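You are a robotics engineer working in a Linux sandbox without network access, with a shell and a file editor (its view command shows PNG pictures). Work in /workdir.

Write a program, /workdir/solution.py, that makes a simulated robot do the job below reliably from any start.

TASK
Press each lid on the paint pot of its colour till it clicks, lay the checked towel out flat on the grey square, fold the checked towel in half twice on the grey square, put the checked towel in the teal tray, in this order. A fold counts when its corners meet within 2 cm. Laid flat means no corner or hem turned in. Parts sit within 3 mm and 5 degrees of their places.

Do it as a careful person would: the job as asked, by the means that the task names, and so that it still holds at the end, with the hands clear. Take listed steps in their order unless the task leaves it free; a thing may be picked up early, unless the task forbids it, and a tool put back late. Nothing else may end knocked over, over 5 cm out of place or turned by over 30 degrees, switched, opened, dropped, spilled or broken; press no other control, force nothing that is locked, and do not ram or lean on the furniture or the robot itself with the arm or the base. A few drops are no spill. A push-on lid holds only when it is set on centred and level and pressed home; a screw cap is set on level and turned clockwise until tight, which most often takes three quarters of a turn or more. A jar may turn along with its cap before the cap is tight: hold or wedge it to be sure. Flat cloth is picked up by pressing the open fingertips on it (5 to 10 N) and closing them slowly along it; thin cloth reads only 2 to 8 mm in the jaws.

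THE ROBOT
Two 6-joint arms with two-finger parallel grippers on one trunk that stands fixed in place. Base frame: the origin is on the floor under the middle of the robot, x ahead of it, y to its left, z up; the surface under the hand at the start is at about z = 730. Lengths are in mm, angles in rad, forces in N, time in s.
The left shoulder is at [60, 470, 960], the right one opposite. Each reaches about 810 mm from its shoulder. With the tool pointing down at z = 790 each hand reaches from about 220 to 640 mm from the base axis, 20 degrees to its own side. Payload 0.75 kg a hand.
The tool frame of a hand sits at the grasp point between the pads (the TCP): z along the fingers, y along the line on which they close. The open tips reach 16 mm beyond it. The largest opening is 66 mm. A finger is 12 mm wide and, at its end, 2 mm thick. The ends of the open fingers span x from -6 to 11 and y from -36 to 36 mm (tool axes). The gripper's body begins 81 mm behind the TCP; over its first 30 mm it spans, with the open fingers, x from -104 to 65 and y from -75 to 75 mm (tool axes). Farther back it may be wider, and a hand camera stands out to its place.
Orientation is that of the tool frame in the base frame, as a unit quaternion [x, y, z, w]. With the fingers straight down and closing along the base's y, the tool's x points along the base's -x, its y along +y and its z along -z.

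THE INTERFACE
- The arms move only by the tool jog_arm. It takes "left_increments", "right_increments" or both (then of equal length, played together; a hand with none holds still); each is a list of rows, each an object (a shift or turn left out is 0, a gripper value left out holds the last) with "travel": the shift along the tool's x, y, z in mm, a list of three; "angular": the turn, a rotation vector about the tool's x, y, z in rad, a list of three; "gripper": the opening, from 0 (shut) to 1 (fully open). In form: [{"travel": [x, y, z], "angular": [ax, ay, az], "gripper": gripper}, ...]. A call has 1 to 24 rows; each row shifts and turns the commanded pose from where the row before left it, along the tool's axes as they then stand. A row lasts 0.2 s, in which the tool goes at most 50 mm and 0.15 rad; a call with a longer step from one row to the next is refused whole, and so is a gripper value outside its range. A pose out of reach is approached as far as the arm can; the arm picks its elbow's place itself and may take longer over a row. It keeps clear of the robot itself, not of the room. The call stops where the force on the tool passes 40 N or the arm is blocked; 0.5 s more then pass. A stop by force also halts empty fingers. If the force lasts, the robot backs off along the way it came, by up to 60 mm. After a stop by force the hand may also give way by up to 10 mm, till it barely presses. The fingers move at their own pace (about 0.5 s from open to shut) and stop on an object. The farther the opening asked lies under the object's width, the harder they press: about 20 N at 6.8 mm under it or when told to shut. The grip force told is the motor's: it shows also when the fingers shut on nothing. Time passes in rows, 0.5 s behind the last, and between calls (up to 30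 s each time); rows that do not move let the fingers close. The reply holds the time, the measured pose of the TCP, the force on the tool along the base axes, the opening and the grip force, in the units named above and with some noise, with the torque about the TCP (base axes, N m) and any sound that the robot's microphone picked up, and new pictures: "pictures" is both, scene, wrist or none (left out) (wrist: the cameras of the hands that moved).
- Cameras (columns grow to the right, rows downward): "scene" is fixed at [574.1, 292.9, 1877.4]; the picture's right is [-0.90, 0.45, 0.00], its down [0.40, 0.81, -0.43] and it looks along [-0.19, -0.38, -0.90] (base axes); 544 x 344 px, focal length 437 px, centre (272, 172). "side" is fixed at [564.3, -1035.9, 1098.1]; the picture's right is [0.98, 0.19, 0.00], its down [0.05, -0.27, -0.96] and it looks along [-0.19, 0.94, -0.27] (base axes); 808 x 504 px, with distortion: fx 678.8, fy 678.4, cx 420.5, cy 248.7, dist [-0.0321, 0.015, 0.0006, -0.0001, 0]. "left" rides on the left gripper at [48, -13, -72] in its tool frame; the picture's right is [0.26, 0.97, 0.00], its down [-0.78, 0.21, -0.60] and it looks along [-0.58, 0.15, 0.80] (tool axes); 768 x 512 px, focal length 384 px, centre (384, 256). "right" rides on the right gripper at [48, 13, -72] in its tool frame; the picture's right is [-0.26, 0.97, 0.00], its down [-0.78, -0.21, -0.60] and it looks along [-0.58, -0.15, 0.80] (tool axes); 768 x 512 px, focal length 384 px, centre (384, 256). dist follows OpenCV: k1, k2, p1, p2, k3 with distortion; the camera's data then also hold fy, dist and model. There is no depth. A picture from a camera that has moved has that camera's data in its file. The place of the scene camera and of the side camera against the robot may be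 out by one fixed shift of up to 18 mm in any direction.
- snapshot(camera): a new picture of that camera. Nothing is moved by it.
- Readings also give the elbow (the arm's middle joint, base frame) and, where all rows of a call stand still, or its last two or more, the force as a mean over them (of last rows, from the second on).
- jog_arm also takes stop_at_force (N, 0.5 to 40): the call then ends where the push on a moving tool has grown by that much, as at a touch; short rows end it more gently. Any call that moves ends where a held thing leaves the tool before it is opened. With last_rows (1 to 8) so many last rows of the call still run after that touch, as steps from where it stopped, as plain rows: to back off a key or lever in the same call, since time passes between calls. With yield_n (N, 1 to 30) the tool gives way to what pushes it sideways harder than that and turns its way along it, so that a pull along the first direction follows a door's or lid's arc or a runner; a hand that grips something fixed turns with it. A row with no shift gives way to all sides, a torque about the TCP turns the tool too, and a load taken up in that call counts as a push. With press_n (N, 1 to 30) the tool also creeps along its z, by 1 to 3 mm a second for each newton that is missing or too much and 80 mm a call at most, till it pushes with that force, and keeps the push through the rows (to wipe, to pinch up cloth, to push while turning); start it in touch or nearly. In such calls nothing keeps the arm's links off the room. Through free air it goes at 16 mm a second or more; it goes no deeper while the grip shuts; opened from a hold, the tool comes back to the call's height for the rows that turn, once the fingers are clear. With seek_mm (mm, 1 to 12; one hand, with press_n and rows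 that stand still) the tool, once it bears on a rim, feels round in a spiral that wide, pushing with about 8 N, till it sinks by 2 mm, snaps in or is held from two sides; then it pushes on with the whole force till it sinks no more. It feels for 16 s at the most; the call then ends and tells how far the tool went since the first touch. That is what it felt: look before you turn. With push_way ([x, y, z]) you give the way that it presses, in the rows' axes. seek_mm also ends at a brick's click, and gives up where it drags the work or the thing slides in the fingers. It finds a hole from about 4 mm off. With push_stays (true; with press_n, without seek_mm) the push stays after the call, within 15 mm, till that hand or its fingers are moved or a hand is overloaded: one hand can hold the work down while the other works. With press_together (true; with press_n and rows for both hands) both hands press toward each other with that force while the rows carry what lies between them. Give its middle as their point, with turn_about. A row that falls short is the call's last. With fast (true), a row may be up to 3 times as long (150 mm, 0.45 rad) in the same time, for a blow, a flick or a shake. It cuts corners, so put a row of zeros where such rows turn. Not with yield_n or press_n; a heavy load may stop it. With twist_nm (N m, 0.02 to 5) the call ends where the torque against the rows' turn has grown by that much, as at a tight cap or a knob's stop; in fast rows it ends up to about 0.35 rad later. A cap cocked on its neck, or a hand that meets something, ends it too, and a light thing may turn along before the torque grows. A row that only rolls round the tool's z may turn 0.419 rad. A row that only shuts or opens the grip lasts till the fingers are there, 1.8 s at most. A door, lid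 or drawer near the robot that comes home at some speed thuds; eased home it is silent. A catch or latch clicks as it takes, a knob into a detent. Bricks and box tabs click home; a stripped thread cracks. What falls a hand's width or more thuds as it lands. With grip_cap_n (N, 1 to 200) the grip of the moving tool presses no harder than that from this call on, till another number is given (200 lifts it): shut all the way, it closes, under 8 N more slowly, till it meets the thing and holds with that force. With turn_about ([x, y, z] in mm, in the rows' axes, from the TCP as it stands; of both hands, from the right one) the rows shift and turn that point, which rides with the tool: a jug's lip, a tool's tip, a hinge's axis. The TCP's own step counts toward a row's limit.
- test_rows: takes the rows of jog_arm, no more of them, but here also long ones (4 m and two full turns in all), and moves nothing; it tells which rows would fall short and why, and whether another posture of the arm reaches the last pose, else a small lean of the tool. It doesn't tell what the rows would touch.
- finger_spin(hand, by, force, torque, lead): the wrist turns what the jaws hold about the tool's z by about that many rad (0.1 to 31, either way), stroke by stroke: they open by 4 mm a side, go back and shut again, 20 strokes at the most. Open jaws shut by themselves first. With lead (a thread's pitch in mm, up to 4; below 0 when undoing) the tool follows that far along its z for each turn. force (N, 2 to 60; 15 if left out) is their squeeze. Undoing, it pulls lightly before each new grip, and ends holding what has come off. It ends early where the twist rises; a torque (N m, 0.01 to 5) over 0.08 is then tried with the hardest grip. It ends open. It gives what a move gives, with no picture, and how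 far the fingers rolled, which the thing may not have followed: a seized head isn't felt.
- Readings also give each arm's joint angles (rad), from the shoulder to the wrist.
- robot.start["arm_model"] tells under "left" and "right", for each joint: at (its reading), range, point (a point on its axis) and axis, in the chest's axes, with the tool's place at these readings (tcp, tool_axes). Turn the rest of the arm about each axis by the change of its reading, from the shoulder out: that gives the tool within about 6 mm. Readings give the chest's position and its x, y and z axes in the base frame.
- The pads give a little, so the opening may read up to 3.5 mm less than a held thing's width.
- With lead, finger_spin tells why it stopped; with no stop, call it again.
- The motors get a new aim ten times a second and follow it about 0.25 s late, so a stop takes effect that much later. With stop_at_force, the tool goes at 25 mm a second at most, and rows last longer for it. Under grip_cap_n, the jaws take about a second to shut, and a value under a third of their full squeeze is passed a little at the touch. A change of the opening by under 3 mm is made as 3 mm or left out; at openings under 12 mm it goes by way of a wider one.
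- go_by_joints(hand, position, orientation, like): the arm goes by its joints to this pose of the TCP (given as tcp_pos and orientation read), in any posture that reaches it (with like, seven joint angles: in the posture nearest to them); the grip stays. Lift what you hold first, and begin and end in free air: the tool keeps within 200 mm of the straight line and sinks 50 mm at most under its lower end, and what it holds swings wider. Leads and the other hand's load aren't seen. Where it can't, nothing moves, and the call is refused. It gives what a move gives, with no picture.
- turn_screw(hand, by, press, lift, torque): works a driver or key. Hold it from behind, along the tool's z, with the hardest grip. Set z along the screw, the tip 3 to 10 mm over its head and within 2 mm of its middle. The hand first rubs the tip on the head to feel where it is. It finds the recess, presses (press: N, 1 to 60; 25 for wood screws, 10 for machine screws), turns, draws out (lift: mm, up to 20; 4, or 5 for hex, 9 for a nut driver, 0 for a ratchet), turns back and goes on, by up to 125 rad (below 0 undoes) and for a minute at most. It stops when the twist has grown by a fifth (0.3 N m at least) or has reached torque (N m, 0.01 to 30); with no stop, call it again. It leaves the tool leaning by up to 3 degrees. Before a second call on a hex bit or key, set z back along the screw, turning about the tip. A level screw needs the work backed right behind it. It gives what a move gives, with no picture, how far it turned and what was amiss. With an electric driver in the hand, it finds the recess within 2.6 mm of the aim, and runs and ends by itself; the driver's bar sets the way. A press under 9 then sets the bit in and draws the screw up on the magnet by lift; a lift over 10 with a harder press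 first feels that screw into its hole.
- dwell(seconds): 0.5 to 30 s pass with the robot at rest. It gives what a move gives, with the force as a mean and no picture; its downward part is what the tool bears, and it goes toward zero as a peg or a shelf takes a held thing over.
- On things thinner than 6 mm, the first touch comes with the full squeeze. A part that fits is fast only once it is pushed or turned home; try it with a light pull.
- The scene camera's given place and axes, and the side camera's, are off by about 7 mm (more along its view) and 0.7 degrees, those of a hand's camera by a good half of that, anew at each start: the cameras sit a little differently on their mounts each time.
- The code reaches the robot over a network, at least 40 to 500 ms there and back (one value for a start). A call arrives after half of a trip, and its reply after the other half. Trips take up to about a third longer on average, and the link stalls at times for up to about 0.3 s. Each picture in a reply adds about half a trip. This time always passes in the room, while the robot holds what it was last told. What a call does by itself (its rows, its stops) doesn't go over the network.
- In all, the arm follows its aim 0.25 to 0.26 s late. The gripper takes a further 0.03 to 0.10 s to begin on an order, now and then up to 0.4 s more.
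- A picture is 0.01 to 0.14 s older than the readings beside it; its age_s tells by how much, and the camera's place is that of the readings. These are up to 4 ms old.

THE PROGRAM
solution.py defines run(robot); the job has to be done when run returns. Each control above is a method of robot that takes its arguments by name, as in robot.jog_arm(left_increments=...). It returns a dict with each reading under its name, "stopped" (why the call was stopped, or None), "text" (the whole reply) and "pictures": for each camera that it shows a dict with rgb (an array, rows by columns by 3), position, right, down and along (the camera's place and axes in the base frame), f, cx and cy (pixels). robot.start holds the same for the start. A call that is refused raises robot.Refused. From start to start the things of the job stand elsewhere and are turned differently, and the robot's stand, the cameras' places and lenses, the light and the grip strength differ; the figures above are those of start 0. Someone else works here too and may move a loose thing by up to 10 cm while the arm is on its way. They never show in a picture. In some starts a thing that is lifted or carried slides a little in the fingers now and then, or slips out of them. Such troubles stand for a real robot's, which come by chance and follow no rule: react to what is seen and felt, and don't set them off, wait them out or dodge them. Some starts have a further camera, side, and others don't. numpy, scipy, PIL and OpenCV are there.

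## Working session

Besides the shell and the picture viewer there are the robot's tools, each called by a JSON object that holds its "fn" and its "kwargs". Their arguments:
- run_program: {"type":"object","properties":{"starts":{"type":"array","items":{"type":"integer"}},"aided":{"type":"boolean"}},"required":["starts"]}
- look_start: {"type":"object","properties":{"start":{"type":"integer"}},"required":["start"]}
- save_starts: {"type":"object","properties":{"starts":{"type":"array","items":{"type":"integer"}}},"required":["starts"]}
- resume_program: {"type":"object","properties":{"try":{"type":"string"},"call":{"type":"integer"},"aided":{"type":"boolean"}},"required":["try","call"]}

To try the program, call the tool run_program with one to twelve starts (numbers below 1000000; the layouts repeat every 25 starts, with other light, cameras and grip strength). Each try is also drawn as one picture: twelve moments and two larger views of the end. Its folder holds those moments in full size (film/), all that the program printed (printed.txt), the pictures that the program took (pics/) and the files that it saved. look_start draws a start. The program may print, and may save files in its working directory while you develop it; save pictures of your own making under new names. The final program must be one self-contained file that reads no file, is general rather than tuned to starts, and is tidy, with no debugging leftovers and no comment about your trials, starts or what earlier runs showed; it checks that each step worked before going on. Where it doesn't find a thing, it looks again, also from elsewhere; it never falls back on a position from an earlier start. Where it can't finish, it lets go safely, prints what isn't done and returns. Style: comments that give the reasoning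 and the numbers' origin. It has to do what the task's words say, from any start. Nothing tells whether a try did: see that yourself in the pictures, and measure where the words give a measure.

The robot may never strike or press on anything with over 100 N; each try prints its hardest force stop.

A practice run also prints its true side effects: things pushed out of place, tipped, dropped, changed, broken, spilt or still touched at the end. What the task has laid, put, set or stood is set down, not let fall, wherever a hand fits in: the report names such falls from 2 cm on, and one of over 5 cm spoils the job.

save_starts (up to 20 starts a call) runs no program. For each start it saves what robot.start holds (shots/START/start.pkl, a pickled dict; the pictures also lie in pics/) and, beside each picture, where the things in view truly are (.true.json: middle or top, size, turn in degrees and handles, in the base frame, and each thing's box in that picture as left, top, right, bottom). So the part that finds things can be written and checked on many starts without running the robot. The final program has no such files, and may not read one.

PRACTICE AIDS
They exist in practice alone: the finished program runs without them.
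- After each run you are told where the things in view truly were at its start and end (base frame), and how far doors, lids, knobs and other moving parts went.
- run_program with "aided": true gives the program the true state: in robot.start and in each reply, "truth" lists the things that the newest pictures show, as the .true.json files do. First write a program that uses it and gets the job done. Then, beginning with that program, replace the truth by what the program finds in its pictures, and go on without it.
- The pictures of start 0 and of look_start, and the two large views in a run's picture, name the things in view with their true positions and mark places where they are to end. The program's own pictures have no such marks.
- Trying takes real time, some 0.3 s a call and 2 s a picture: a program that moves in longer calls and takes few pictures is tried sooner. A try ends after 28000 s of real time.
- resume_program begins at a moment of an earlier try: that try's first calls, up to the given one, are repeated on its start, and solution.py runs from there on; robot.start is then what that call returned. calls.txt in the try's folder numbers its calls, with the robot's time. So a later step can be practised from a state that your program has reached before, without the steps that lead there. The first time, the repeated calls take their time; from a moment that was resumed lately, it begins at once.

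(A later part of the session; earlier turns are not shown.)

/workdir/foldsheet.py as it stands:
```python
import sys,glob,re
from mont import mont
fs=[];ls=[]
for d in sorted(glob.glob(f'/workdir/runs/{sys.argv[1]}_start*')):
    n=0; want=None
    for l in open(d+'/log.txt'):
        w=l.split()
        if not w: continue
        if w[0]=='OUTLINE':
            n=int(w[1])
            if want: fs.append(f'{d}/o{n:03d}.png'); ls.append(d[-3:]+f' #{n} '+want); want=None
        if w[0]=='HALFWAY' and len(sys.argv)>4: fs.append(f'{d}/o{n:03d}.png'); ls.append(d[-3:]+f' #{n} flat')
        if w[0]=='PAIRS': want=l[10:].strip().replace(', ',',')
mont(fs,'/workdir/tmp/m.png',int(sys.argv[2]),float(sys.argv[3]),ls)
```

View /workdir/tmp/m.png

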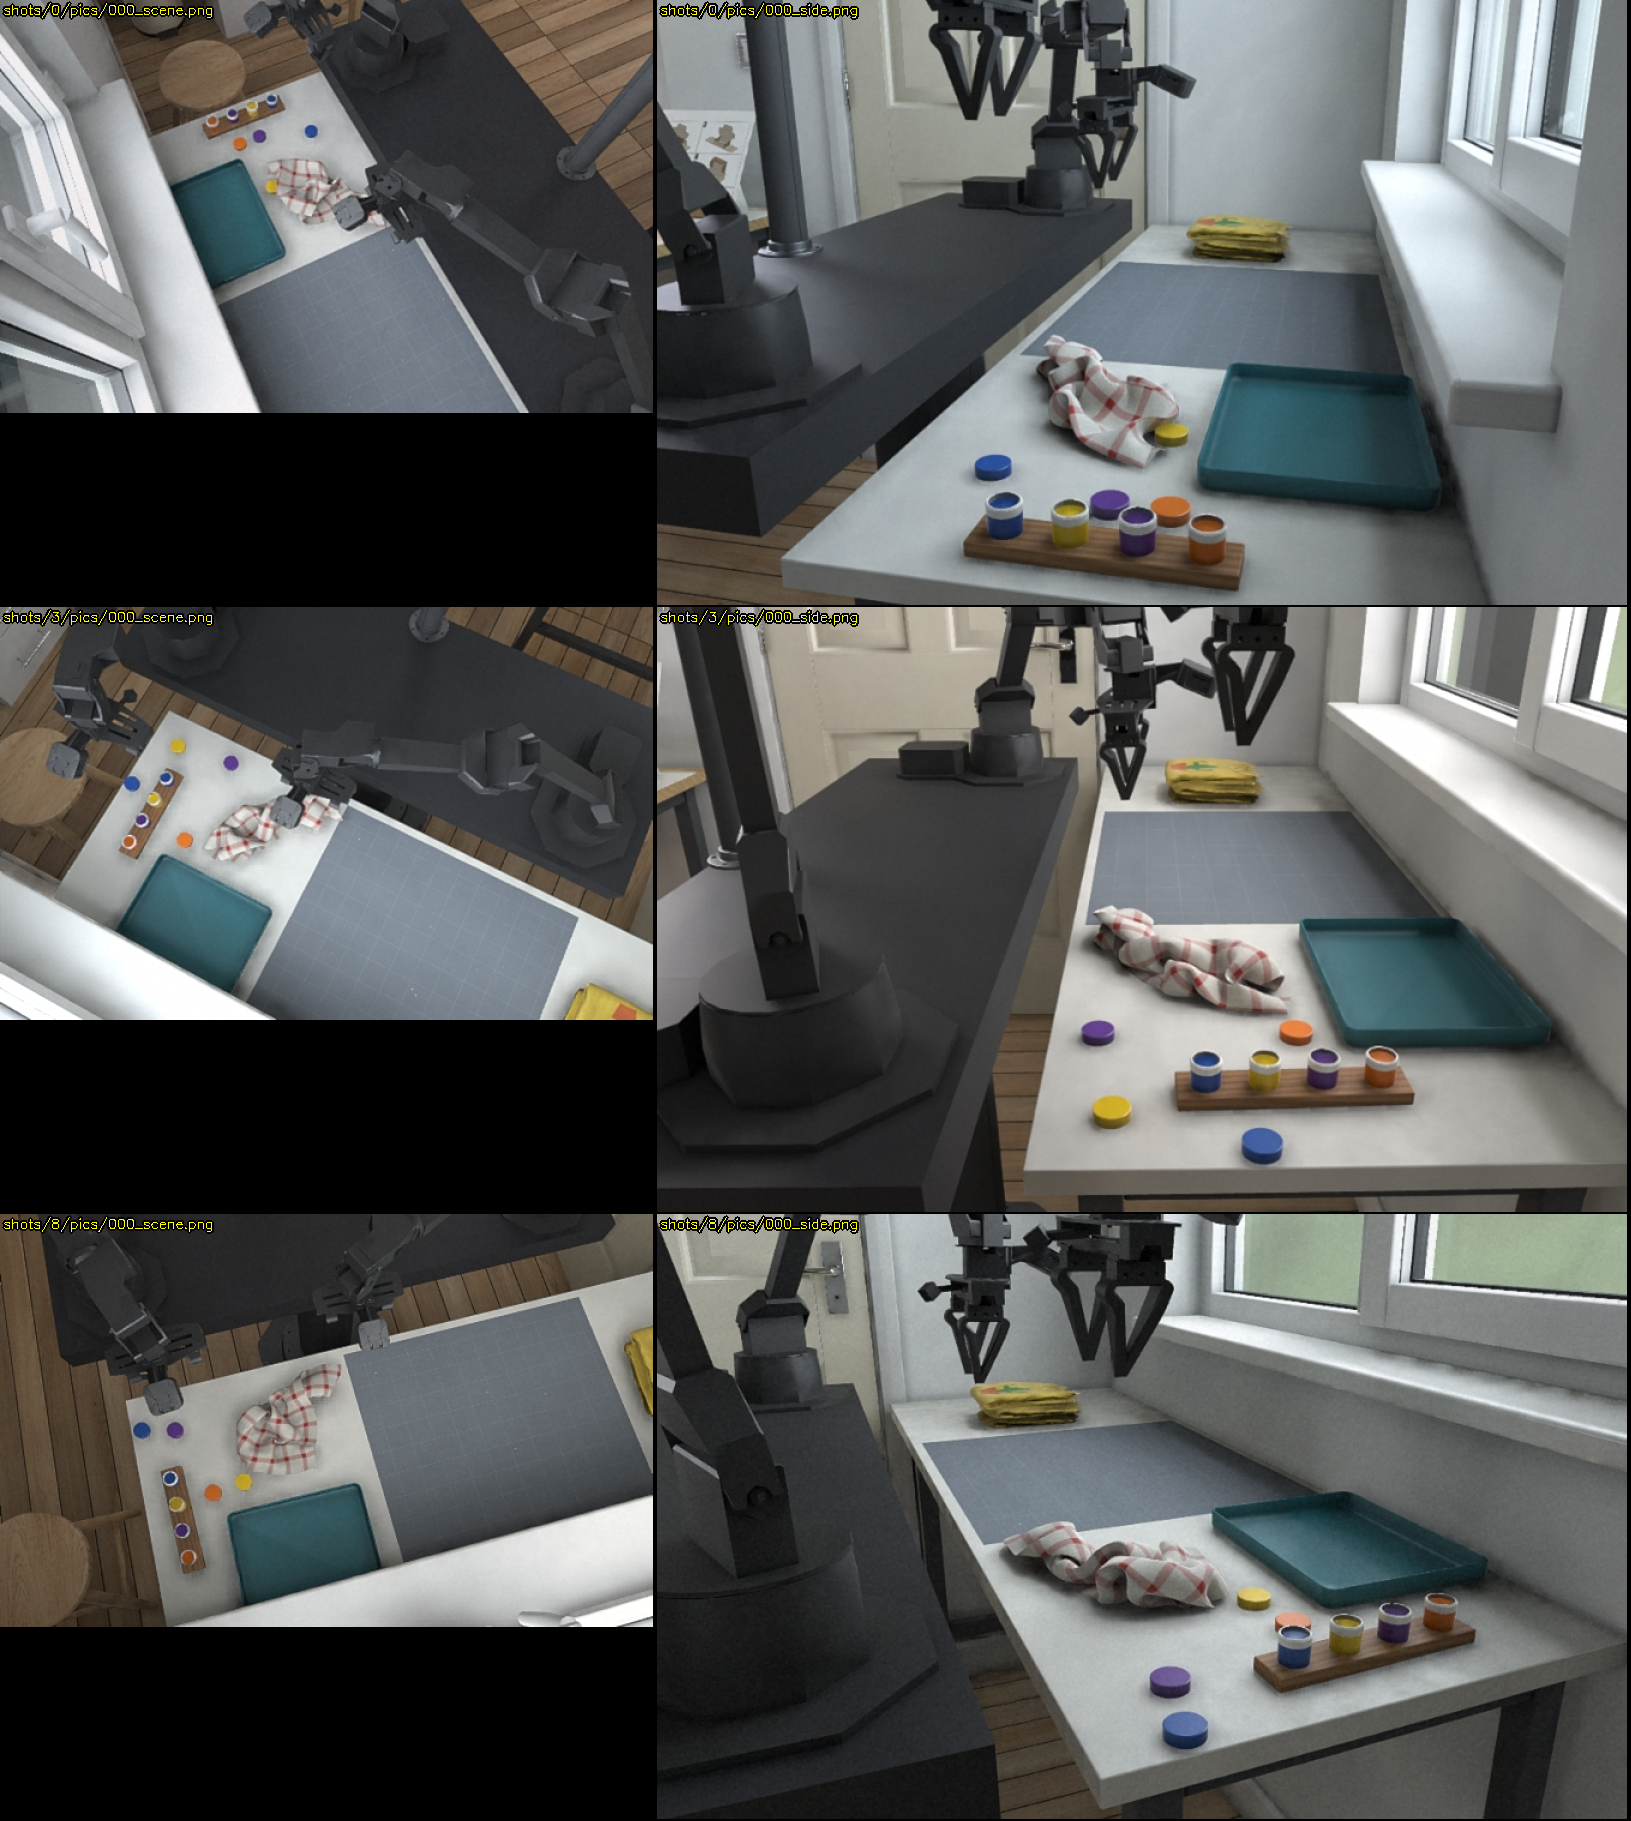

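```bash
cd /workdir; for k in 26 27 28 29 30 31 32 33 34 35 36 37 38 39 40 41 42; do echo "## e$k"; cut -c1-210 dev/e$k.py; done | head -230
```

```text
## e26
def run(robot):
    rig=resumed(robot); T=Towel(rig); L,R=rig.left,rig.right; T.park(L)
    touch(T,R,(98,50),90,34,8,False); rig.press(R,[{'gripper':1.0},{},{},{}],8); up(T,R)
    C=corners(rig,'popped')
    touch2(T,{R:((185,75),55),L:((205,340),0)}); stroke2(T,{R:(55,-5),L:(55,5)}); up(T,L,R)
    C=corners(rig,'dragged')
    T.has_shape(T.find(150,230),TOWEL,18,14)
## e27
def run(robot):
    rig=resumed(robot); T=Towel(rig); L,R=rig.left,rig.right; V=variant(4)
    C=corners(rig,'flat')[:,:2]; ey=unit(C[3]+C[2]-C[0]-C[1]); ex=-across(ey); b=bearing(ex)
    if V==0:
        r,l=(C[0]+C[1])/2+35*ey,(C[2]+C[3])/2-35*ey
        gpinch(T,L,l,b-90,0); gpinch(T,R,r,b+90,0); T.lift(140); pairs(rig,'hung')
        g=norm(l-r); hands(T,{a:[(310,y,132)] for a,y in((R,53),(L,53+g))},20,rest=3)
        hands(T,{a:[(190,y,80),(100,y,9)] for a,y in((R,53),(L,53+g))}); pairs(rig,'laid'); T.release_crease(vec(-1,0))
    else:
        dx,dy,yaw={1:(14,45,0),2:(36,25,90),3:(31,31,45)}[V]
        r,l=C[0]+dx*ex+dy*ey,C[3]+dx*ex-dy*ey
        gpinch(T,L,l,b-yaw,0); gpinch(T,R,r,b+yaw,0)
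        r1,l1=C[1]-dx*ex+dy*ey,C[2]-dx*ex-dy*ey
        hands(T,{a:[(*(p+0.15*(q-p)),55),(*(p+0.5*(q-p)),90),(*(p+0.8*(q-p)),55),(*q,14)] for a,p,q in((R,r,r1),(L,l,l1))},rest=2)
        pairs(rig,'over'); rig.look(L); rig.grip([L,R],50); pairs(rig,'opened'); rig.look(L); T.withdraw()
    pairs(rig,'fold1'); T.has_shape(T.find(170,230),TOWEL/(2,1),18,14)
## e28
def run(robot):
    rig=resumed(robot); T=Towel(rig); L,R=rig.left,rig.right; V=variant(4)
    C=corners(rig,'strip')[:,:2]; r,l=(C[0]+C[1])/2,(C[2]+C[3])/2; ey=unit(l-r); ex=-across(ey); b=bearing(ex)
    if V<2:
        m=(r+l)/2-62*ex; gpinch(T,L,m,b,0,0,(8,16)[V]); T.lift(205); pairs(rig,'hung'); T.view_of(R,T.spot(*m)+100*UP,420,70); T.park(R)
        hands(T,{L:[(135,-110,198)]},20,rest=3); hands(T,{L:[(135,60,135),(135,225,10)]}); pairs(rig,'laid'); T.release_crease(vec(0,1))
    else:
        dx,dy,yaw={2:(55,14,-90),3:(55,36,0)}[V]
        p,q=l-dx*ex-dy*ey,r-dx*ex+dy*ey
        gpinch(T,L,p,b+yaw,0,0,12)
        hands(T,{L:[(*(p+0.15*(q-p)),70),(*(p+0.5*(q-p)),120)]}); pairs(rig,'mid')
        hands(T,{L:[(*(p+0.8*(q-p)),70),(*q,18)]},rest=2)
        pairs(rig,'over'); rig.look(L); rig.grip([L],50); pairs(rig,'opened'); rig.look(L); T.withdraw()
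    pairs(rig,'fold2'); T.has_shape(T.find(150,130,330),TOWEL/2,18,14)
## e29
def run(robot):
    rig=resumed(robot); T=Towel(rig); L,R=rig.left,rig.right; V=variant(3)
    C=corners(rig,'strip')[:,:2]; r,l=(C[0]+C[1])/2,(C[2]+C[3])/2; ey=unit(l-r); ex=-across(ey); b=bearing(ey)
    dy,h,short,ask=[(8,40,45,0),(8,65,60,0),(3,30,32,2)][V]; dx=55
    p,q=l-dx*ex-dy*ey,r-dx*ex+short*ey
    lpinch(T,L,p,tool(b,-36),ask,10); pairs(rig,'pinched')
    go(T,L,[(T.spot(*(p+f*(q-p)),z),tool(b,lean)) for f,z,lean in((0.15,70,-15),(0.5,130,25),(0.8,h+50,20),(1,h,12))],step=15,rest=2)
    pairs(rig,'over'); rig.look(L); rig.grip([L],66); pairs(rig,'opened'); rig.look(L)
    rig.move({L:(L.tip+at(-25*ey,50),tool(b,0))},step=15); T.twist={}
    pairs(rig,'fold2'); T.has_shape(T.find(150,130,330),TOWEL/2,18,14)
## e30
def trial(T,xy,yaw,opening,force,twist=0,roll=0):
    rig=T.rig; L=T.left; p=T.spot(*xy); axes=tool(yaw); rig.travel(L,p+35*UP,axes,height=TABLE+35,width=opening)
    for h,step in((15,12),(6,8)): rig.move({L:(p+h*UP,axes)},step=step,stop_at_force=16)
    rig.press(L,[{}]*4,force); z=L.tip[2]
    if twist: rig.press(L,[{'angular':[0,0,np.radians(twist)/3]}]*3+[{'angular':[0,0,-np.radians(twist)/3]}]*3,force)
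    rig.press(L,[{'gripper':0},{},{}],force,grip_cap_n=16); w=L.width
    rig.move({L:(L.tip+14*UP,axes)},step=10,width=0)
    say('CATCH',xy,yaw,opening,force,twist,'z %.1f'%z,'w',w,L.width,L.squeeze); v=rig.look(L)
    rig.move({L:(p+9*UP,axes)},step=10); rig.press(L,[{}]*3,4); rig.press(L,[{'gripper':(opening+6)/66},{},{}],4); up(T,L,h=35); corners(rig,'after')
def run(robot):
    rig=resumed(robot); T=Towel(rig); L,R=rig.left,rig.right; V=variant(3)
    rig.travel(L,T.spot(155,100,60),tool(0))
    for k,y in enumerate((95,175,255,335)):
        trial(T,*[[((165,y),90,50,8),((158,y),90,64,8),((165,y),90,50,16),((185,y),90,50,8)],
                  [((155,y),0,64,8),((155,y),0,50,8,25),((155,y),45,60,8),((200,y),0,50,8)],
                  [((155,y),0,50,3),((110,y),0,50,8),((155,y),0,50,26),((155,y),0,42,8)]][V][k])
    T.find(150,200,400)
## e31
def transport(T,o,V):
    rig=T.rig; R=T.right
    c=o.quadrangle()[0]; near,far=sorted(((c[1]+c[2])/2,(c[3]+c[0])/2),key=lambda e:e[1]); ey=unit(far-near); b=bearing(ey)
    inside,opening,force,roll=V
    T.park(T.left); xy=near+inside*ey-rig.corner
    axes=rig.level(R,T.spot(*xy),b-90)[1]; axes=turn(at(-across(ey),0)*np.radians(roll))@axes
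    p=T.spot(*xy)+opening/2*np.sin(np.radians(roll))*UP; rig.travel(R,p+45*UP,axes,height=TABLE+90,width=opening)
    for h,step in((17,12),(6,8)):
        if rig.move({R:(p+h*UP,axes)},step=step,stop_at_force=16)['stopped']: break
    rig.press(R,[{}]*4,force); rig.look(R); rig.press(R,[{'gripper':0},{},{}],force,grip_cap_n=16)
    rig.move({R:(R.tip+14*UP,axes)},step=10,width=0); T.twist[R]=wrap(tilt_and_yaw(axes)[1]-b)
    say('PINCH',xy,R.tip[:2]-rig.corner,R.width,R.squeeze); rig.look(R)
    T.lift(215); pairs(rig,'hung3')
    middle,way=T.tray; way=way*np.sign(way[1]); middle=middle-rig.corner
    start,end=middle+(TRAY[1]/2+20)*way,middle-(TOWEL[1]/4-15)*way; ways={R:bearing(way)}
    start=T.in_reach(R,*start,190,(-0.5,-0.9),58)
    T.carry(ways,[(*start,215),(*start,188)],step=20,rest=2); T.carry(ways,[(*end,TRAY_FLOOR+12)],step=15); pairs(rig,'laid3')
    T.release_crease(-way); pairs(rig,'tray'); T.outline(R,T.tray[0],R.bearing(T.tray[0]),300,1)
def run(robot):
    rig=resumed(robot); T=Towel(rig); L,R=rig.left,rig.right; V=variant(3); T.park(R); T.find_tray()
    C=corners(rig,'strip')[:,:2]; r,l=(C[0]+C[1])/2,(C[2]+C[3])/2; ey=unit(l-r); ex=-across(ey); b=bearing(ex)
    opening,force=[(64,22),(50,26),(64,10)][V]
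    m=(r+l)/2-62*ex; gpinch(T,L,m,b,0,0,force,opening); T.lift(205); pairs(rig,'hung')
    hands(T,{L:[(135,380,198)]},20,rest=3); hands(T,{L:[(135,210,135),(135,45,10)]}); pairs(rig,'laid'); T.release_crease(vec(0,-1))
    pairs(rig,'fold2'); o=T.find(150,130,330); T.has_shape(o,TOWEL/2,18,14)
    transport(T,o,[(12,50,8,0),(12,50,8,15),(32,50,24,0)][V])
## e32
def run(robot):
    rig=resumed(robot); T=Towel(rig); L,R=rig.left,rig.right; V=variant(3); T.park(R)
    C=corners(rig,'strip')[:,:2]; r,l=(C[0]+C[1])/2,(C[2]+C[3])/2; ey=unit(l-r); ex=-across(ey); b=bearing(ex)
    if V==0:
        epinch(T,L,r-55*ex,ey,b); C=pairs(rig,'pinched'); off=(C[0]+C[1])[:2]/2-(L.tip[:2]-rig.corner)
        hands(T,{L:[(160,120,200),(160,160,385),(160,-20,380)]},25,rest=3); pairs(rig,'hung')
        hands(T,{L:[(160,120,322),(160,260,195)]},18,rest=2); C=pairs(rig,'half'); T.view_of(R,T.spot(160,100),350,70); T.park(R)
        q=(C[2]+C[3])[:2]/2-55*ex+25*ey
        hands(T,{L:[(160,200,165),(q[0],q[1]+70,85),(*q,14)]},15,rest=2); pairs(rig,'over')
        rig.grip([L],52); T.withdraw()
    else:
        depth,opening={1:(30,44),2:(42,52)}[V]
        epinch(T,L,l-55*ex,-ey,b,depth,opening); pairs(rig,'pinched'); rig.look(L); p=L.tip[:2]-rig.corner; q=r-55*ex+8*ey
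        hands(T,{L:[(*(p+f*(q-p)),z) for f,z in((0.15,70),(0.5,120),(0.8,70),(1,18))]},18,rest=2); pairs(rig,'over'); rig.look(L)
        rig.grip([L],30); T.withdraw()
    pairs(rig,'fold2'); T.has_shape(T.find(150,130,330),TOWEL/2,18,14)
## e33
def run(robot):
    rig=resumed(robot); T=Towel(rig); L,R=rig.left,rig.right; V=variant(3); T.park(R)
    C=corners(rig,'strip')[:,:2]; r,l=(C[0]+C[1])/2,(C[2]+C[3])/2; ey=unit(l-r); ex=-across(ey); b=bearing(ex)
    dx=[16,32,14][V]; m=(r+l)/2-dx*ex
    if V<2: gpinch(T,L,m,b,0,0,10,64)
    else: epinch(T,L,(r+l)/2,-ex,b-90,46,56); T.twist[L]=b-90
    T.lift(225); pairs(rig,'hung')
    if V==0: T.view_of(R,T.spot(*m)+100*UP,400,70); T.park(R)
    hands(T,{L:[(190,-110,205)]},20,rest=3); hands(T,{L:[(190,70,135),(190,235,10)]}); pairs(rig,'laid'); T.release_crease(vec(0,1))
    pairs(rig,'fold2'); T.has_shape(T.find(150,130,330),TOWEL/2,18,14)
## e34
def run(robot):
    rig=resumed(robot); T=Towel(rig); L,R=rig.left,rig.right; V=variant(3); T.park(R)
    C=corners(rig,'strip')[:,:2]; r,l=(C[0]+C[1])/2,(C[2]+C[3])/2; ey=unit(l-r); ex=-across(ey); b=bearing(ex)
    rpinch(T,L,l-66*ex,-ey,b); pairs(rig,'pinched'); p=L.tip[:2]-rig.corner; q=r-66*ex+34*ey
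    hands(T,{L:[(*(p+f*(q-p)),z) for f,z in((0.15,80),(0.5,140),(0.8,90),(1,22))]},18,rest=2); pairs(rig,'over')
    rig.grip([L],30); T.withdraw(); pairs(rig,'hooked'); T.outline(L,T.spot(150,90),-90,220,1)
    x=q[0]; ax=tool(-90,30)
    if V==0:
        rig.move({L:[(T.spot(x,150,50),ax),(T.spot(x,140,13),ax)]},step=15,width=64); rig.move({L:(T.spot(x,-30,10),ax)},step=8); up(T,L)
    elif V==1:
        a,c=tool(-90,35),tool(90,35)
        rig.move({L:[(T.spot(x,205,50),a),(T.spot(x,200,14),a)]},step=15,width=50); rig.press(L,[{}]*4,10,push_stays=True)
        rig.travel(R,T.spot(x,95,55),c,width=64); rig.move({R:(T.spot(x,105,15),c)},step=10); rig.press(R,[{}]*4,2)
        stroke(T,R,(0,-1),128,2); up(T,R); up(T,L); T.park(R)
    else:
        rig.move({L:[(T.spot(x,130,50),ax),(T.spot(x,120,14),ax)]},step=15,width=64); rig.press(L,[{}]*4,1); stroke(T,L,(0,-1),136,1); up(T,L)
    pairs(rig,'fold2'); T.has_shape(T.outline(L,T.spot(150,100),0,300,1),TOWEL/2,18,14)
## e35
def run(robot):
    rig=resumed(robot); T=Towel(rig); L,R=rig.left,rig.right; V=variant(3); T.park(R); T.find_tray()
    C=corners(rig,'strip')[:,:2]; r,l=(C[0]+C[1])/2,(C[2]+C[3])/2; ey=unit(l-r); ex=-across(ey); b=bearing(ex)
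    depth=[44,44,38][V]
    rpinch(T,L,l-66*ex,-ey,b,depth,depth+10); pairs(rig,'pinched'); p=L.tip[:2]-rig.corner; q=p-(299+(44-depth))*ey
    hands(T,{L:[(*(p+f*(q-p)),z) for f,z in((0.15,80),(0.5,140),(0.8,90),(1,[22,38,22][V]))]},18,rest=2); pairs(rig,'over')
    if V==0: rig.grip([L],30); T.withdraw(); pairs(rig,'hooked'); unhook(T,L,q+32*ey,-ey)
    elif V==1: rig.grip([L],66); T.withdraw()
    else: rig.grip([L],24); rig.move({L:(L.tip+at(-30*ey,0),L.pose()[1])},step=10); T.withdraw()
    C=pairs(rig,'fold2'); T.has_shape(T.outline(L,T.spot(150,100),0,380,1),TOWEL/2,18,14)
    to_tray(T,vec(C[0,0]-66,C[:,1].min()),ey)
## e36
def spin(T,arm,deg,force=6):
    n=int(np.ceil(abs(deg)/8)); T.rig.press(arm,[{'angular':(arm.pose()[1].T@UP*np.radians(deg/n)).tolist()}]*n,force)
def run(robot):
    rig=resumed(robot); T=Towel(rig); L,R=rig.left,rig.right; V=variant(3); T.find_tray(); pairs(rig,'start')
    o=T.outline(L,T.spot(160,118),0,380,1); Q=o.quadrangle()[0]-rig.corner; c=Q.mean(0)
    deg=[180,90,0][V]
    if deg:
        touch(T,L,c,-45-deg/2,66,6,False); spin(T,L,deg); pairs(rig,'spun')
        if V==0: stroke(T,L,unit(vec(-0.3,-1)),110,6,step=10)
        up(T,L); pairs(rig,'slid')
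        o=T.outline(L,T.spot(*(L.tip[:2]-rig.corner)),0,380,2); T.has_shape(o,TOWEL/2,18,14); Q=o.quadrangle()[0]-rig.corner; c=Q.mean(0)
    mids=(Q+np.roll(Q,-1,0))/2; edge=mids[np.argmin(mids[:,1 if V==0 else 0])]; inward=unit(c-edge); T.park(L)
    yaw=bearing(inward)-90 if V==0 else bearing(inward)+90
    lean=0 if V==0 else 30
    rpinch(T,R,edge,inward,yaw,48,60,10,7,lean); pairs(rig,'pinched3')
    T.lift(210); pairs(rig,'hung3')
    middle,way=T.tray; way=way*np.sign(way[1]); middle=middle-rig.corner+15*across(way); yaw=bearing(way)-90
    if V==0: A,B=[(middle+s*way,h) for s,h in((130,215),(115,180))],[(middle+s*way,h) for s,h in((30,125),(-90,20))]
    if V==1: yaw+=180; A,B=[(middle+s*way,h) for s,h in((130,215),(115,180))],[(middle+s*way,h) for s,h in((30,125),(-90,20))]
    if V==2: yaw+=90; w=-across(way); A,B=[(middle+s*w,h) for s,h in((40,200),(40,125))],[(middle+s*w,h) for s,h in((-20,90),(-80,20))]
    rig.move({R:[pose_at(T,R,T.spot(*p,h),yaw) for p,h in A]},step=20,rest=2); pairs(rig,'over tray')
    rig.move({R:[pose_at(T,R,T.spot(*p,h),yaw) for p,h in B]},step=15); pairs(rig,'laid3')
    rig.grip([R],44); T.withdraw(); pairs(rig,'tray'); T.outline(R,T.tray[0],0,400,1)
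## e37
def run(robot):
    rig=resumed(robot); T=Towel(rig); L,R=rig.left,rig.right; V=variant(3); T.find_tray(); pairs(rig,'start')
    C=vec(152.4,-62.3); inward=vec(0,1); T.park(L)
    rpinch(T,R,C-18*inward,inward,0,48,60,10,7,0); pairs(rig,'pinched3')
    middle,way=T.tray; way=way*np.sign(way[1]); middle=middle-rig.corner; yaw=bearing(way)-90; out=-across(way)
    H=[65,100,65][V]; p=R.tip[:2]-rig.corner
    P=lambda xy,h,yaw: pose_at(T,R,T.spot(*xy,h),yaw)
    if V<2:
        rig.move({R:[P(p+(20,-5),40,10),P(p+(90,10),H,45),P(middle+160*way+25*out,H,45)]},step=18); pairs(rig,'entry')
        rig.move({R:[P(middle+100*way+35*out,H,0),P(middle+20*out,H,0),P(middle-55*way+10*out,50,0)]},step=15); pairs(rig,'in')
    else:
        rig.move({R:[P(p+(20,-5),40,10),P(p+(70,-10),H,60),P(middle+70*way+45*out,H,50)]},step=18); pairs(rig,'entry')
        rig.move({R:[P(middle+45*out,H,0),P(middle-55*way+20*out,50,-10)]},step=15); pairs(rig,'in')
    rig.move({R:[P(middle-80*way+5*out,20,0)]},step=15); pairs(rig,'laid3')
    rig.grip([R],44); T.withdraw(); pairs(rig,'tray'); T.outline(R,T.tray[0],0,400,1)
## e38
def run(robot):
    rig=resumed(robot); T=Towel(rig); L,R=rig.left,rig.right; V=variant(3); T.find_tray(); C=pairs(rig,'start')
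    touch(T,L,(160,118),-45,66,6,False); stroke(T,L,unit(vec(-0.3,-1)),90,6,step=10); up(T,L); T.park(L); C=pairs(rig,'slid')
    c=vec(C[:,0].max(),C[:,1].min())
    if V==0: rpinch(T,R,c+(-28,0),vec(0,1),0,48,58,10,7,10); yaw=0
    if V==1: rpinch(T,R,c+(0,32),vec(-1,0),90,44,54,10,7,25); yaw=90
    if V==2: rpinch(T,R,c,unit(vec(-1,1)),45,58,66,10,7,20); yaw=45
    pairs(rig,'pinched3')
    middle,way=T.tray; middle=middle-rig.corner; p=R.tip[:2]-rig.corner; q=p+middle-(c+(-68,100))
    P=lambda f,h: pose_at(T,R,T.spot(*(p+f*(q-p)),h),yaw)
    rig.move({R:[P(0.02,60),P(0.15,115),P(0.5,115)]},step=18); pairs(rig,'entry')
    rig.move({R:[P(0.7,100),P(0.9,55),P(1,22)]},step=15); pairs(rig,'laid3')
    rig.grip([R],44); T.withdraw(); pairs(rig,'tray'); T.outline(R,T.tray[0],0,400,1)
## e39
def run(robot):
    global FOLD2
    rig=resumed(robot); T=Towel(rig); L,R=rig.left,rig.right; V=variant(3); T.find_tray(); FOLD2=[28,44,66][V]
    o=T.find((150,230)); T.lies_as(o,HALF); T.fold_across(o); T.let_go(); pairs(rig,'fold2')
    o=T.find((130,130)); T.lies_as(o,QUARTER); T.put_away(o); T.let_go(); pairs(rig,'tray')
    o=T.find(T.tray.middle-rig.corner); T.has_shape(o,STORED); say('SHAPE rim',T.tray.outside(o.edge).max())
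## e40
def pics(T,note):
    T.rig.jog({T.left:[{}],T.right:[{}]},pictures='wrist'); say('PICS',note,_N[0]); truth_towel(T.rig,note)
def hem_take(T,o,near):
    hems=[h for h in o.hems() if (h[1].point[1]>h[2].point[1])==near]; _,first,second=max(hems,key=lambda h:h[0])
    left,right=(first,second) if near else (second,first); way=bearing(left.point-right.point)
    T.park(T.right); return T.take(T.left,left,way+180) and T.take(T.right,right,way)
def run(robot):
    rig=resumed(robot); T=Towel(rig); L,R=rig.left,rig.right; T.find_tray(); say(robot.start['pictures'].keys())
    o=T.find((150,230)); T.lies_as(o,FLAT)
    hem_take(T,o,True); pics(T,'pinched')
    ways={R:90,L:-90}; y=T.margin()+40
    T.lift(120); T.carry(ways,[(170,y+15,300)],min(T.gap()-10,290)); gap=T.stretch(); pics(T,'hung')
    start,end=T.in_reach(R,380,y,260,(-1,0),58)[0],70
    T.carry(ways,[(start,y,260),(start+0.42*(end-start),y,205),(end,y,42)],gap,20); pics(T,'low')
```

```bash
cd /workdir; ls runs | tr '\n' ' '; echo; for r in 071 072 073; do tail -n 2 runs/${r}*/log.txt | cut -c1-150; head -n 2 runs/${r}*/log.txt | cut -c1-150; done; grep -h "PINCH" runs/0[2-6]*/log.txt | awk '{print $(NF-1)}' | sort -n | uniq -c | tr '\n' ';'
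```

```text
003_start0 004_start1 004_start3 004_start8 005_start0 005_start1 005_start23 005_start3 005_start7 005_start8 006_start3 007_start10 007_start16 007_start3 007_start4 008_start0 008_start23 008_start3 008_start7 009_start3 009_start9 010_start14 010_start3 010_start9 011_start3 011_start9 012_start9 013_start9 014_start18 014_start21 014_start22 014_start24 014_start4 014_start8 015_start3 015_start9 016_start9 017_start1 017_start23 017_start3 017_start9 018_start0 018_start1 018_start15 018_start23 018_start3 018_start5 018_start8 018_start9 019_start0 019_start1 019_start23 019_start5 019_start8 019_start9 020_start0 020_start1 020_start23 020_start5 020_start8 020_start9 021_start1 022_start1 023_start1 024_start1 025_start1 026_start1 027_start0 027_start1 027_start3 027_start5 028_start3 029_start3 030_start3 031_start3 032_start3 033_start3 034_start3 035_start3 036_start3 037_start3 038_start3 039_start3 040_start3 041_start3 042_start3 043_start3 044_start3 045_start3 046_start3 047_start3 048_start3 049_start3 050_start3 051_start3 052_start3 053_start3 054_start3 055_start3 056_start3 057_start3 058_start3 059_start3 060_start3 061_start3 062_start3 063_start3 064_start3 065_start3 066_start3 067_start3 068_start3 069_start0 069_start1 069_start12 069_start17 069_start19 069_start2 069_start22 069_start23 069_start24 069_start4 069_start7 069_start8 070_start0 070_start1 070_start12 070_start17 070_start19 070_start2 070_start23 070_start24 070_start7 070_start8 071_start3 072_start3 073_start3 074_start0 074_start1 074_start12 074_start17 074_start19 074_start2 074_start23 074_start24 074_start7 074_start8 075_start100 075_start102 075_start103 075_start105 075_start107 075_start108 075_start112 075_start114 075_start117 075_start119 075_start123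 075_start124 
#60 outline/view_of/look l t=509/1131 [ 429.9  491.  1090.3] roll -1.3 lean 2 F [-4 -1 -2] w 65.9 0.0 
OUTLINE 60 78918 [([77, 33], 45), ([267, 31], 57), ([264, 419], 78), ([77, 421], 55)]
STATE 0 {'corner': [222.47, 19.65], 'scene': [218.0, -6.0], 'left': [0.02242, -0.00214, 0.00691, -0.08233, 0.01333, -0.02279, -0.00115, 0.00384, 0.000
TRAY [ 393. -173.] 90.0
#95 outline/view_of/look l t=581/445 [ 213.9   99.7 1098.3] roll -0.1 lean 0 F [ 3 -5  3] w 65.6 0.1 
OUTLINE 95 74844 [([77, 34], 86), ([190, 19], 0), ([242, 40], 15), ([294, 417], 46), ([124, 427], 97)]
STATE 0 {'corner': [222.47, 19.65], 'scene': [218.0, -6.0], 'left': [0.02242, -0.00214, 0.00691, -0.08233, 0.01333, -0.02279, -0.00115, 0.00384, 0.000
TRAY [ 393. -173.] 90.0
#63 outline/view_of/look l t=520/286 [ 326.3  237.8 1094.5] roll -0.4 lean 1 F [-3  2 -3] w 65.9 0.0 
OUTLINE 63 83587 []
STATE 0 {'corner': [222.47, 19.65], 'scene': [218.0, -6.0], 'left': [0.02242, -0.00214, 0.00691, -0.08233, 0.01333, -0.02279, -0.00115, 0.00384, 0.000
TRAY [ 393. -173.] 90.0
     20 0.0;      1 1.8;      1 1.9;      6 2.0;     14 2.1;     17 2.2;      9 2.3;     30 2.4;     10 2.5;      5 2.6;     15 2.7;      6 2.8;      1 2.9;      8 3.0;      1 3.1;      5 3.2;      1 3.3;      5 3.5;      2 3.6;      1 3.8;      1 4.0;      4 4.1;      2 4.2;      2 4.3;      1 4.4;      4 4.6;      2 4.9;      8 5.1;      1 5.4;      1 5.9;      1 6.0;      1 6.2;      1 6.3;      1 6.5;      1 6.6;      1 6.7;      1 6.8;      1 7.0;      1 8.9;      1 9.7;      1 9.9;      2 10.8;      1 11.4;      1 12.1;      1 13.8;
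```

```bash
cd /workdir; for s in 103 105 108 119; do echo == $s; grep -n "fold_across\|pinch_edge\|caught\|unhook\|TOWEL step[123]\|TOWEL hooked\|TOWEL pinched3\|TOWEL released\|SHAPE" runs/075_start$s/log.txt | awk -F: '$1>0' | grep -A22 -m1 "step1" | cut -d: -f2- | cut -c1-190; done; python3 foldsheet.py 075 5 0.6
```

```text
== 103
#158 TOWEL step1 [[183, 14, 3], [154, 13, 5], [174, 405, 14], [173, 408, 8]] 0.52 747.0 edges [ 29.1 392.6   6.8 394.2]
SHAPE [137.5 395. ] off [-4.2 -4.   7.3  1. ] dent 7.5 wave 9.8 area 1.01 [42.5 10. ] [189.  413.5]
#164 pinch_edge/touch/travel l t=294/874 [327.1 410.1 776.9] roll -5.6 lean 6 F [1 0 0] w 54.2 0.1 
#165 fold_across/pinch_edge/touch l t=295/876 [328.8 411.8 745.1] roll -5.2 lean 5 F [1 1 2] w 54.2 0.1 
#166 fold_across/pinch_edge/touch l t=296/878 [328.4 412.  736.8] roll -5.2 lean 5 F [1 0 2] w 54.2 0.2 
#167 pinch_edge/touch/press l t=298/881 [328.3 411.8 731.4] roll -5.4 lean 5 F [-8  3 29] w 54.4 1.0 
#168 fold_across/pinch_edge/press l t=300/887 [329.1 387.2 733.1] roll -4.8 lean 5 F [-2  2  6] w 16.7 0.3 
#169 fold_across/pinch_edge/caught l t=301/892 [329.6 387.  748.2] roll -4.9 lean 5 F [ 0  0 -3] w 2.3 33.1 
#170 fold_across/carry/shift l t=302/899 [335.  341.4 810.5] roll -0.1 lean 1 F [ 0  0 -4] w 2.5 17.2 
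#171 fold_across/carry/shift l t=304/908 [332.4 235.4 868.8] roll 0.2 lean 0 F [-3  2  0] w 2.5 17.0 
#172 fold_across/carry/shift l t=306/917 [340.  143.8 818.4] roll 0.5 lean 1 F [-2  4  0] w 2.5 17.2 
#173 fold_across/carry/shift l t=308/926 [340.6  84.7 750.6] roll 0.5 lean 1 F [-2  4  1] w 2.5 17.7 
#174 fold_across/let_go/grip l t=308/931 [341.2  82.4 750.2] roll 0.0 lean 0 F [0 2 1] w 29.5 0.0 
#175 fold_across/let_go/withdraw l t=310/938 [341.3  80.9 821.2] roll -0.1 lean 0 F [-1  1 -3] w 29.5 0.1 
#176 TOWEL hooked [[183, 14, 3], [153, 12, 5], [184, 25, 3], [191, 54, 9]] 0.27 766.0 edges [30.1 33.7 30.4 41.2]
#177 unhook/touch/travel l t=311/941 [337.7 114.3 780.7] roll -5.9 lean 6 F [0 0 1] w 3.6 0.1 
#178 fold_across/unhook/touch l t=313/943 [339.4 115.9 751.2] roll -5.7 lean 6 F [ 0 -1  2] w 0.0 12.3 
#179 fold_across/unhook/touch l t=314/945 [339.4 114.3 738.7] roll -6.2 lean 6 F [1 0 2] w 0.0 11.8 
#180 unhook/touch/press l t=315/950 [340.  112.9 733. ] roll -6.7 lean 7 F [-2  4 14] w 0.0 12.0 
#181 fold_across/unhook/press l t=317/962 [346.3  83.8 737. ] roll -6.7 lean 7 F [-2  5  8] w 65.9 1.3 
#182 fold_across/unhook/withdraw l t=318/967 [343.6  80.8 802.8] roll -6.3 lean 6 F [-1  0 -3] w 65.5 0.1 
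#183 TOWEL step2 [[188, 18, 3], [158, 16, 5], [189, 29, 3], [196, 58, 11]] 0.28 763.0 edges [30.1 33.7 30.9 41.6]
SHAPE [137.5 197.5] off [-1.6 11.5 17.5 -5.8] dent 10.9 wave 6.4 area 1.07 [52.7 16. ] [202.5 230.4]
== 105
#315 TOWEL step1 [[178, 420, 7], [174, 412, 5], [168, 20, 1], [175, 26, 9]] 0.51 745.0 edges [  9.2 392.1  12.2 394. ]
SHAPE [137.5 395. ] off [ 0.  -1.8  9.1 -4.3] dent 7.2 wave 4.3 area 1.00 [47. 19.] [186.5 424. ]
#321 pinch_edge/touch/travel l t=676/2070 [332.8 312.3 778.8] roll -5.5 lean 6 F [ 1 -1  1] w 54.0 0.1 
#322 fold_across/pinch_edge/touch l t=678/2072 [336.6 315.  745.5] roll -5.1 lean 5 F [1 0 1] w 54.0 0.0 
#323 fold_across/pinch_edge/touch l t=679/2074 [334.7 313.7 736.3] roll -5.1 lean 5 F [0 1 2] w 54.0 0.1 
#324 pinch_edge/touch/press l t=681/2076 [334.6 313.5 731.1] roll -5.2 lean 5 F [-5  5 28] w 54.6 1.1 
#325 fold_across/pinch_edge/press l t=683/2084 [334.5 288.3 730.8] roll -4.8 lean 5 F [-4  4 13] w 14.1 5.0 
#326 fold_across/pinch_edge/caught l t=684/2092 [335.  287.9 743.5] roll -4.9 lean 5 F [ 2 -1 -4] w 2.9 14.8 
#327 fold_across/carry/shift l t=686/2098 [335.5 241.8 809.2] roll -0.3 lean 1 F [-1  1 -3] w 2.9 15.0 
#328 fold_across/carry/shift l t=689/2107 [332.5 135.9 867.6] roll 0.6 lean 1 F [-3  4  0] w 2.9 15.2 
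#329 fold_across/carry/shift l t=691/2114 [331.   42.3 818.5] roll 0.1 lean 0 F [-3  5 -1] w 2.9 15.0 
#330 fold_across/carry/shift l t=693/2122 [332.1 -18.6 750.6] roll 0.5 lean 1 F [-4  6  0] w 2.9 15.1 
#331 fold_across/let_go/grip l t=694/2127 [331.6 -19.8 750.2] roll 0.5 lean 1 F [-4  6  1] w 30.0 0.1 
#332 fold_across/let_go/withdraw l t=696/2132 [332.1 -20.1 821. ] roll 0.5 lean 0 F [-1  2 -2] w 30.0 0.0 
#333 TOWEL hooked [[166, 102, 6], [141, 211, 27], [169, 24, 1], [176, 31, 8]] 0.29 765.0 edges [113.8 190.9  12.1  71.7]
#334 unhook/touch/travel l t=698/2135 [330.5  12.  781.4] roll -6.2 lean 6 F [ 0 -1  1] w 0.0 0.0 
#335 fold_across/unhook/touch l t=700/2138 [330.8  12.  750.1] roll -5.9 lean 6 F [ 1 -2  2] w 0.0 0.0 
#336 fold_across/unhook/touch l t=701/2142 [330.7  13.3 738.1] roll -5.8 lean 6 F [-1  1  2] w 0.0 0.1 
#337 unhook/touch/press l t=703/2148 [332.2  11.7 734. ] roll -6.3 lean 6 F [-2  3  9] w 0.0 0.4 
#338 fold_across/unhook/press l t=705/2161 [337.8 -18.7 737.8] roll -6.5 lean 7 F [-3  8 10] w 65.9 0.1 
#339 fold_across/unhook/withdraw l t=707/2169 [335.3 -20.1 800.6] roll -6.0 lean 6 F [ 0  0 -3] w 65.9 0.1 
#340 TOWEL step2 [[182, 77, 10], [141, 214, 27], [177, 29, 1], [185, 36, 6]] 0.29 764.0 edges [144.  190.3  11.7  41.3]
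SHAPE [137.5 197.5] off [-4.1 -3.8 52.4 29. ] dent 30.4 wave 30.0 area 1.14 [45.5 22.6] [213.4 267.7]
== 108
#364 TOWEL step1 [[174, 411, 7], [173, 402, 7], [137, 9, 1], [159, 15, 3]] 0.51 748.0 edges [  9.1 394.7  22.9 396.3]
SHAPE [137.5 395. ] off [-1.2 -3.2 16.5 -4.9] dent 11.4 wave 8.1 area 1.00 [25.   8.5] [180.7 416.5]
#370 pinch_edge/touch/travel l t=682/2360 [383.9 350.9 780.6] roll -5.9 lean 6 F [1 1 2] w 53.0 0.1 
#371 fold_across/pinch_edge/touch l t=684/2362 [385.1 354.5 744.8] roll -5.3 lean 5 F [-2  0  2] w 53.0 0.0 
#372 fold_across/pinch_edge/touch l t=685/2364 [385.7 354.8 735.8] roll -4.9 lean 5 F [-3  1  2] w 53.0 0.0 
#373 pinch_edge/touch/press l t=687/2366 [386.2 354.6 733. ] roll -4.7 lean 5 F [-11   5  20] w 53.4 1.5 
#374 fold_across/pinch_edge/press l t=688/2372 [385.5 335.7 731.7] roll -4.1 lean 4 F [-10  12  21] w 22.4 5.4 
#375 fold_across/pinch_edge/caught l t=690/2376 [385.4 327.6 742.6] roll -5.6 lean 6 F [ 2 -1 -2] w 3.4 32.9 
#376 fold_across/carry/shift l t=691/2382 [386.2 283.2 809.9] roll 0.2 lean 0 F [-1 -1 -3] w 3.7 17.3 
#377 fold_across/carry/shift l t=693/2391 [376.2 172.8 868.7] roll 0.2 lean 0 F [-2  3  0] w 3.7 17.3 
#378 fold_across/carry/shift l t=695/2399 [374.9  80.3 817.5] roll 0.8 lean 1 F [-4  5  1] w 3.7 17.5 
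#379 fold_across/carry/shift l t=697/2407 [371.5  17.7 752. ] roll -0.0 lean 0 F [-3  6  1] w 3.7 17.3 
#380 fold_across/let_go/grip l t=699/2412 [371.7  17.4 751.8] roll -0.0 lean 0 F [0 0 1] w 29.6 0.1 
#381 fold_across/let_go/withdraw l t=700/2417 [371.1  16.8 818.1] roll 0.2 lean 0 F [ 0  0 -4] w 29.6 0.1 
#382 TOWEL hooked [[155, -4, 8], [156, 20, 4], [139, 10, 1], [161, 17, 1]] 0.26 776.0 edges [24.4 19.9 23.1 22.9]
#383 unhook/touch/travel l t=702/2420 [371.   49.9 783.3] roll -6.3 lean 6 F [1 0 1] w 0.0 23.2 
#384 fold_across/unhook/touch l t=704/2422 [373.9  47.6 752. ] roll -6.2 lean 6 F [-1  2  0] w 0.0 23.3 
#385 fold_across/unhook/touch l t=705/2424 [372.4  50.9 738.6] roll -5.9 lean 6 F [1 0 0] w 0.0 22.8 
#386 unhook/touch/press l t=706/2429 [373.1  50.5 733.4] roll -6.2 lean 6 F [-4  5 13] w 0.0 22.7 
#387 fold_across/unhook/press l t=708/2439 [376.6  19.7 736.8] roll -6.4 lean 6 F [-3  7 15] w 66.0 0.0 
#388 fold_across/unhook/withdraw l t=710/2444 [371.7  19.4 795.5] roll -5.3 lean 5 F [ 1  0 -2] w 66.0 0.0 
#389 TOWEL step2 [[162, 0, 8], [164, 23, 4], [146, 13, 1], [168, 21, 1]] 0.26 772.0 edges [23.4 20.8 23.4 22.9]
SHAPE [137.5 197.5] off [ 3.6 -0.6 22.9 -4.3] dent 17.1 wave 16.0 area 1.04 [29.9 -5. ] [183.5 212.4]
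== 119
#457 TOWEL step1 [[172, 454, 4], [161, 454, 1], [164, 56, 1], [173, 61, 4]] 0.5 749.0 edges [ 11.4 398.   10.7 393. ]
SHAPE [137.5 395. ] off [-3.4 -4.7  7.9 -7.2] dent 8.2 wave 4.5 area 0.97 [44.5 58. ] [182.7 458.5]
#463 pinch_edge/touch/travel l t=814/2515 [333.2 452.7 774.9] roll -6.2 lean 6 F [2 0 2] w 52.8 0.1 
#464 fold_across/pinch_edge/touch l t=816/2517 [332.9 456.9 747.9] roll -5.1 lean 5 F [2 1 2] w 52.8 0.0 
#465 fold_across/pinch_edge/touch l t=817/2518 [331.5 456.2 735.1] roll -5.2 lean 5 F [ 0 -1  2] w 52.8 0.0 
#466 pinch_edge/touch/press l t=818/2520 [331.9 456.6 731.1] roll -5.3 lean 5 F [-7  3 26] w 53.2 0.9 
#467 fold_across/pinch_edge/press l t=820/2526 [329.1 430.6 731.5] roll -4.9 lean 5 F [-2  1  0] w 16.3 0.3 
#468 fold_across/pinch_edge/caught l t=821/2530 [333.8 430.7 748.6] roll -5.0 lean 5 F [ 3 -1 -3] w 4.2 29.7 
#469 fold_across/carry/shift l t=822/2536 [333.2 386.4 810.3] roll -0.1 lean 0 F [-1  0 -3] w 4.6 16.8 
#470 fold_across/carry/shift l t=825/2544 [335.  277.7 868.4] roll 0.8 lean 1 F [-3  2 -1] w 4.6 17.0 
#471 fold_across/carry/shift l t=826/2551 [335.7 189.3 820.4] roll 0.4 lean 0 F [-2  3  1] w 4.6 16.3 
#472 fold_across/carry/shift l t=828/2559 [336.  123.6 750.6] roll -0.1 lean 0 F [-3  3  1] w 4.6 16.5 
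#473 fold_across/let_go/grip l t=829/2563 [336.8 121.4 749.8] roll -0.2 lean 0 F [-2  4  1] w 29.6 0.0 
#474 fold_across/let_go/withdraw l t=831/2568 [335.6 122.8 819.8] roll -0.1 lean 0 F [-1  1 -3] w 29.6 0.1 
#475 TOWEL hooked [[175, 58, 5], [170, 64, 6], [165, 56, 1], [173, 59, 3]] 0.25 757.0 edges [ 7.9 10.7  8.8  3. ]
#476 unhook/touch/travel l t=832/2571 [336.1 155.9 781.6] roll -6.2 lean 6 F [ 1 -1  1] w 2.7 0.0 
#477 fold_across/unhook/touch l t=834/2573 [334.4 158.  749.4] roll -6.0 lean 6 F [ 1 -1  2] w 0.0 23.6 
#478 fold_across/unhook/touch l t=835/2575 [333.  157.9 739.7] roll -5.8 lean 6 F [-1  0  2] w 0.0 23.0 
#479 unhook/touch/press l t=836/2580 [335.6 154.9 733. ] roll -6.5 lean 7 F [-1  2 12] w 0.0 23.7 
#480 fold_across/unhook/press l t=838/2590 [338.7 126.6 737.1] roll -6.2 lean 6 F [-3  6  8] w 66.1 0.3 
#481 fold_across/unhook/withdraw l t=839/2595 [336.5 124.6 801.8] roll -5.9 lean 6 F [ 0  0 -2] w 65.7 0.0 
#482 TOWEL step2 [[181, 62, 4], [175, 68, 6], [170, 60, 1], [179, 63, 3]] 0.27 755.0 edges [ 8.7 10.7  9.7  2.4]
SHAPE [137.5 197.5] off [ 2.3 -4.   2.1  1.4] dent 4.9 wave 2.3 area 1.02 [46.8 59.5] [189.5 262. ]
```

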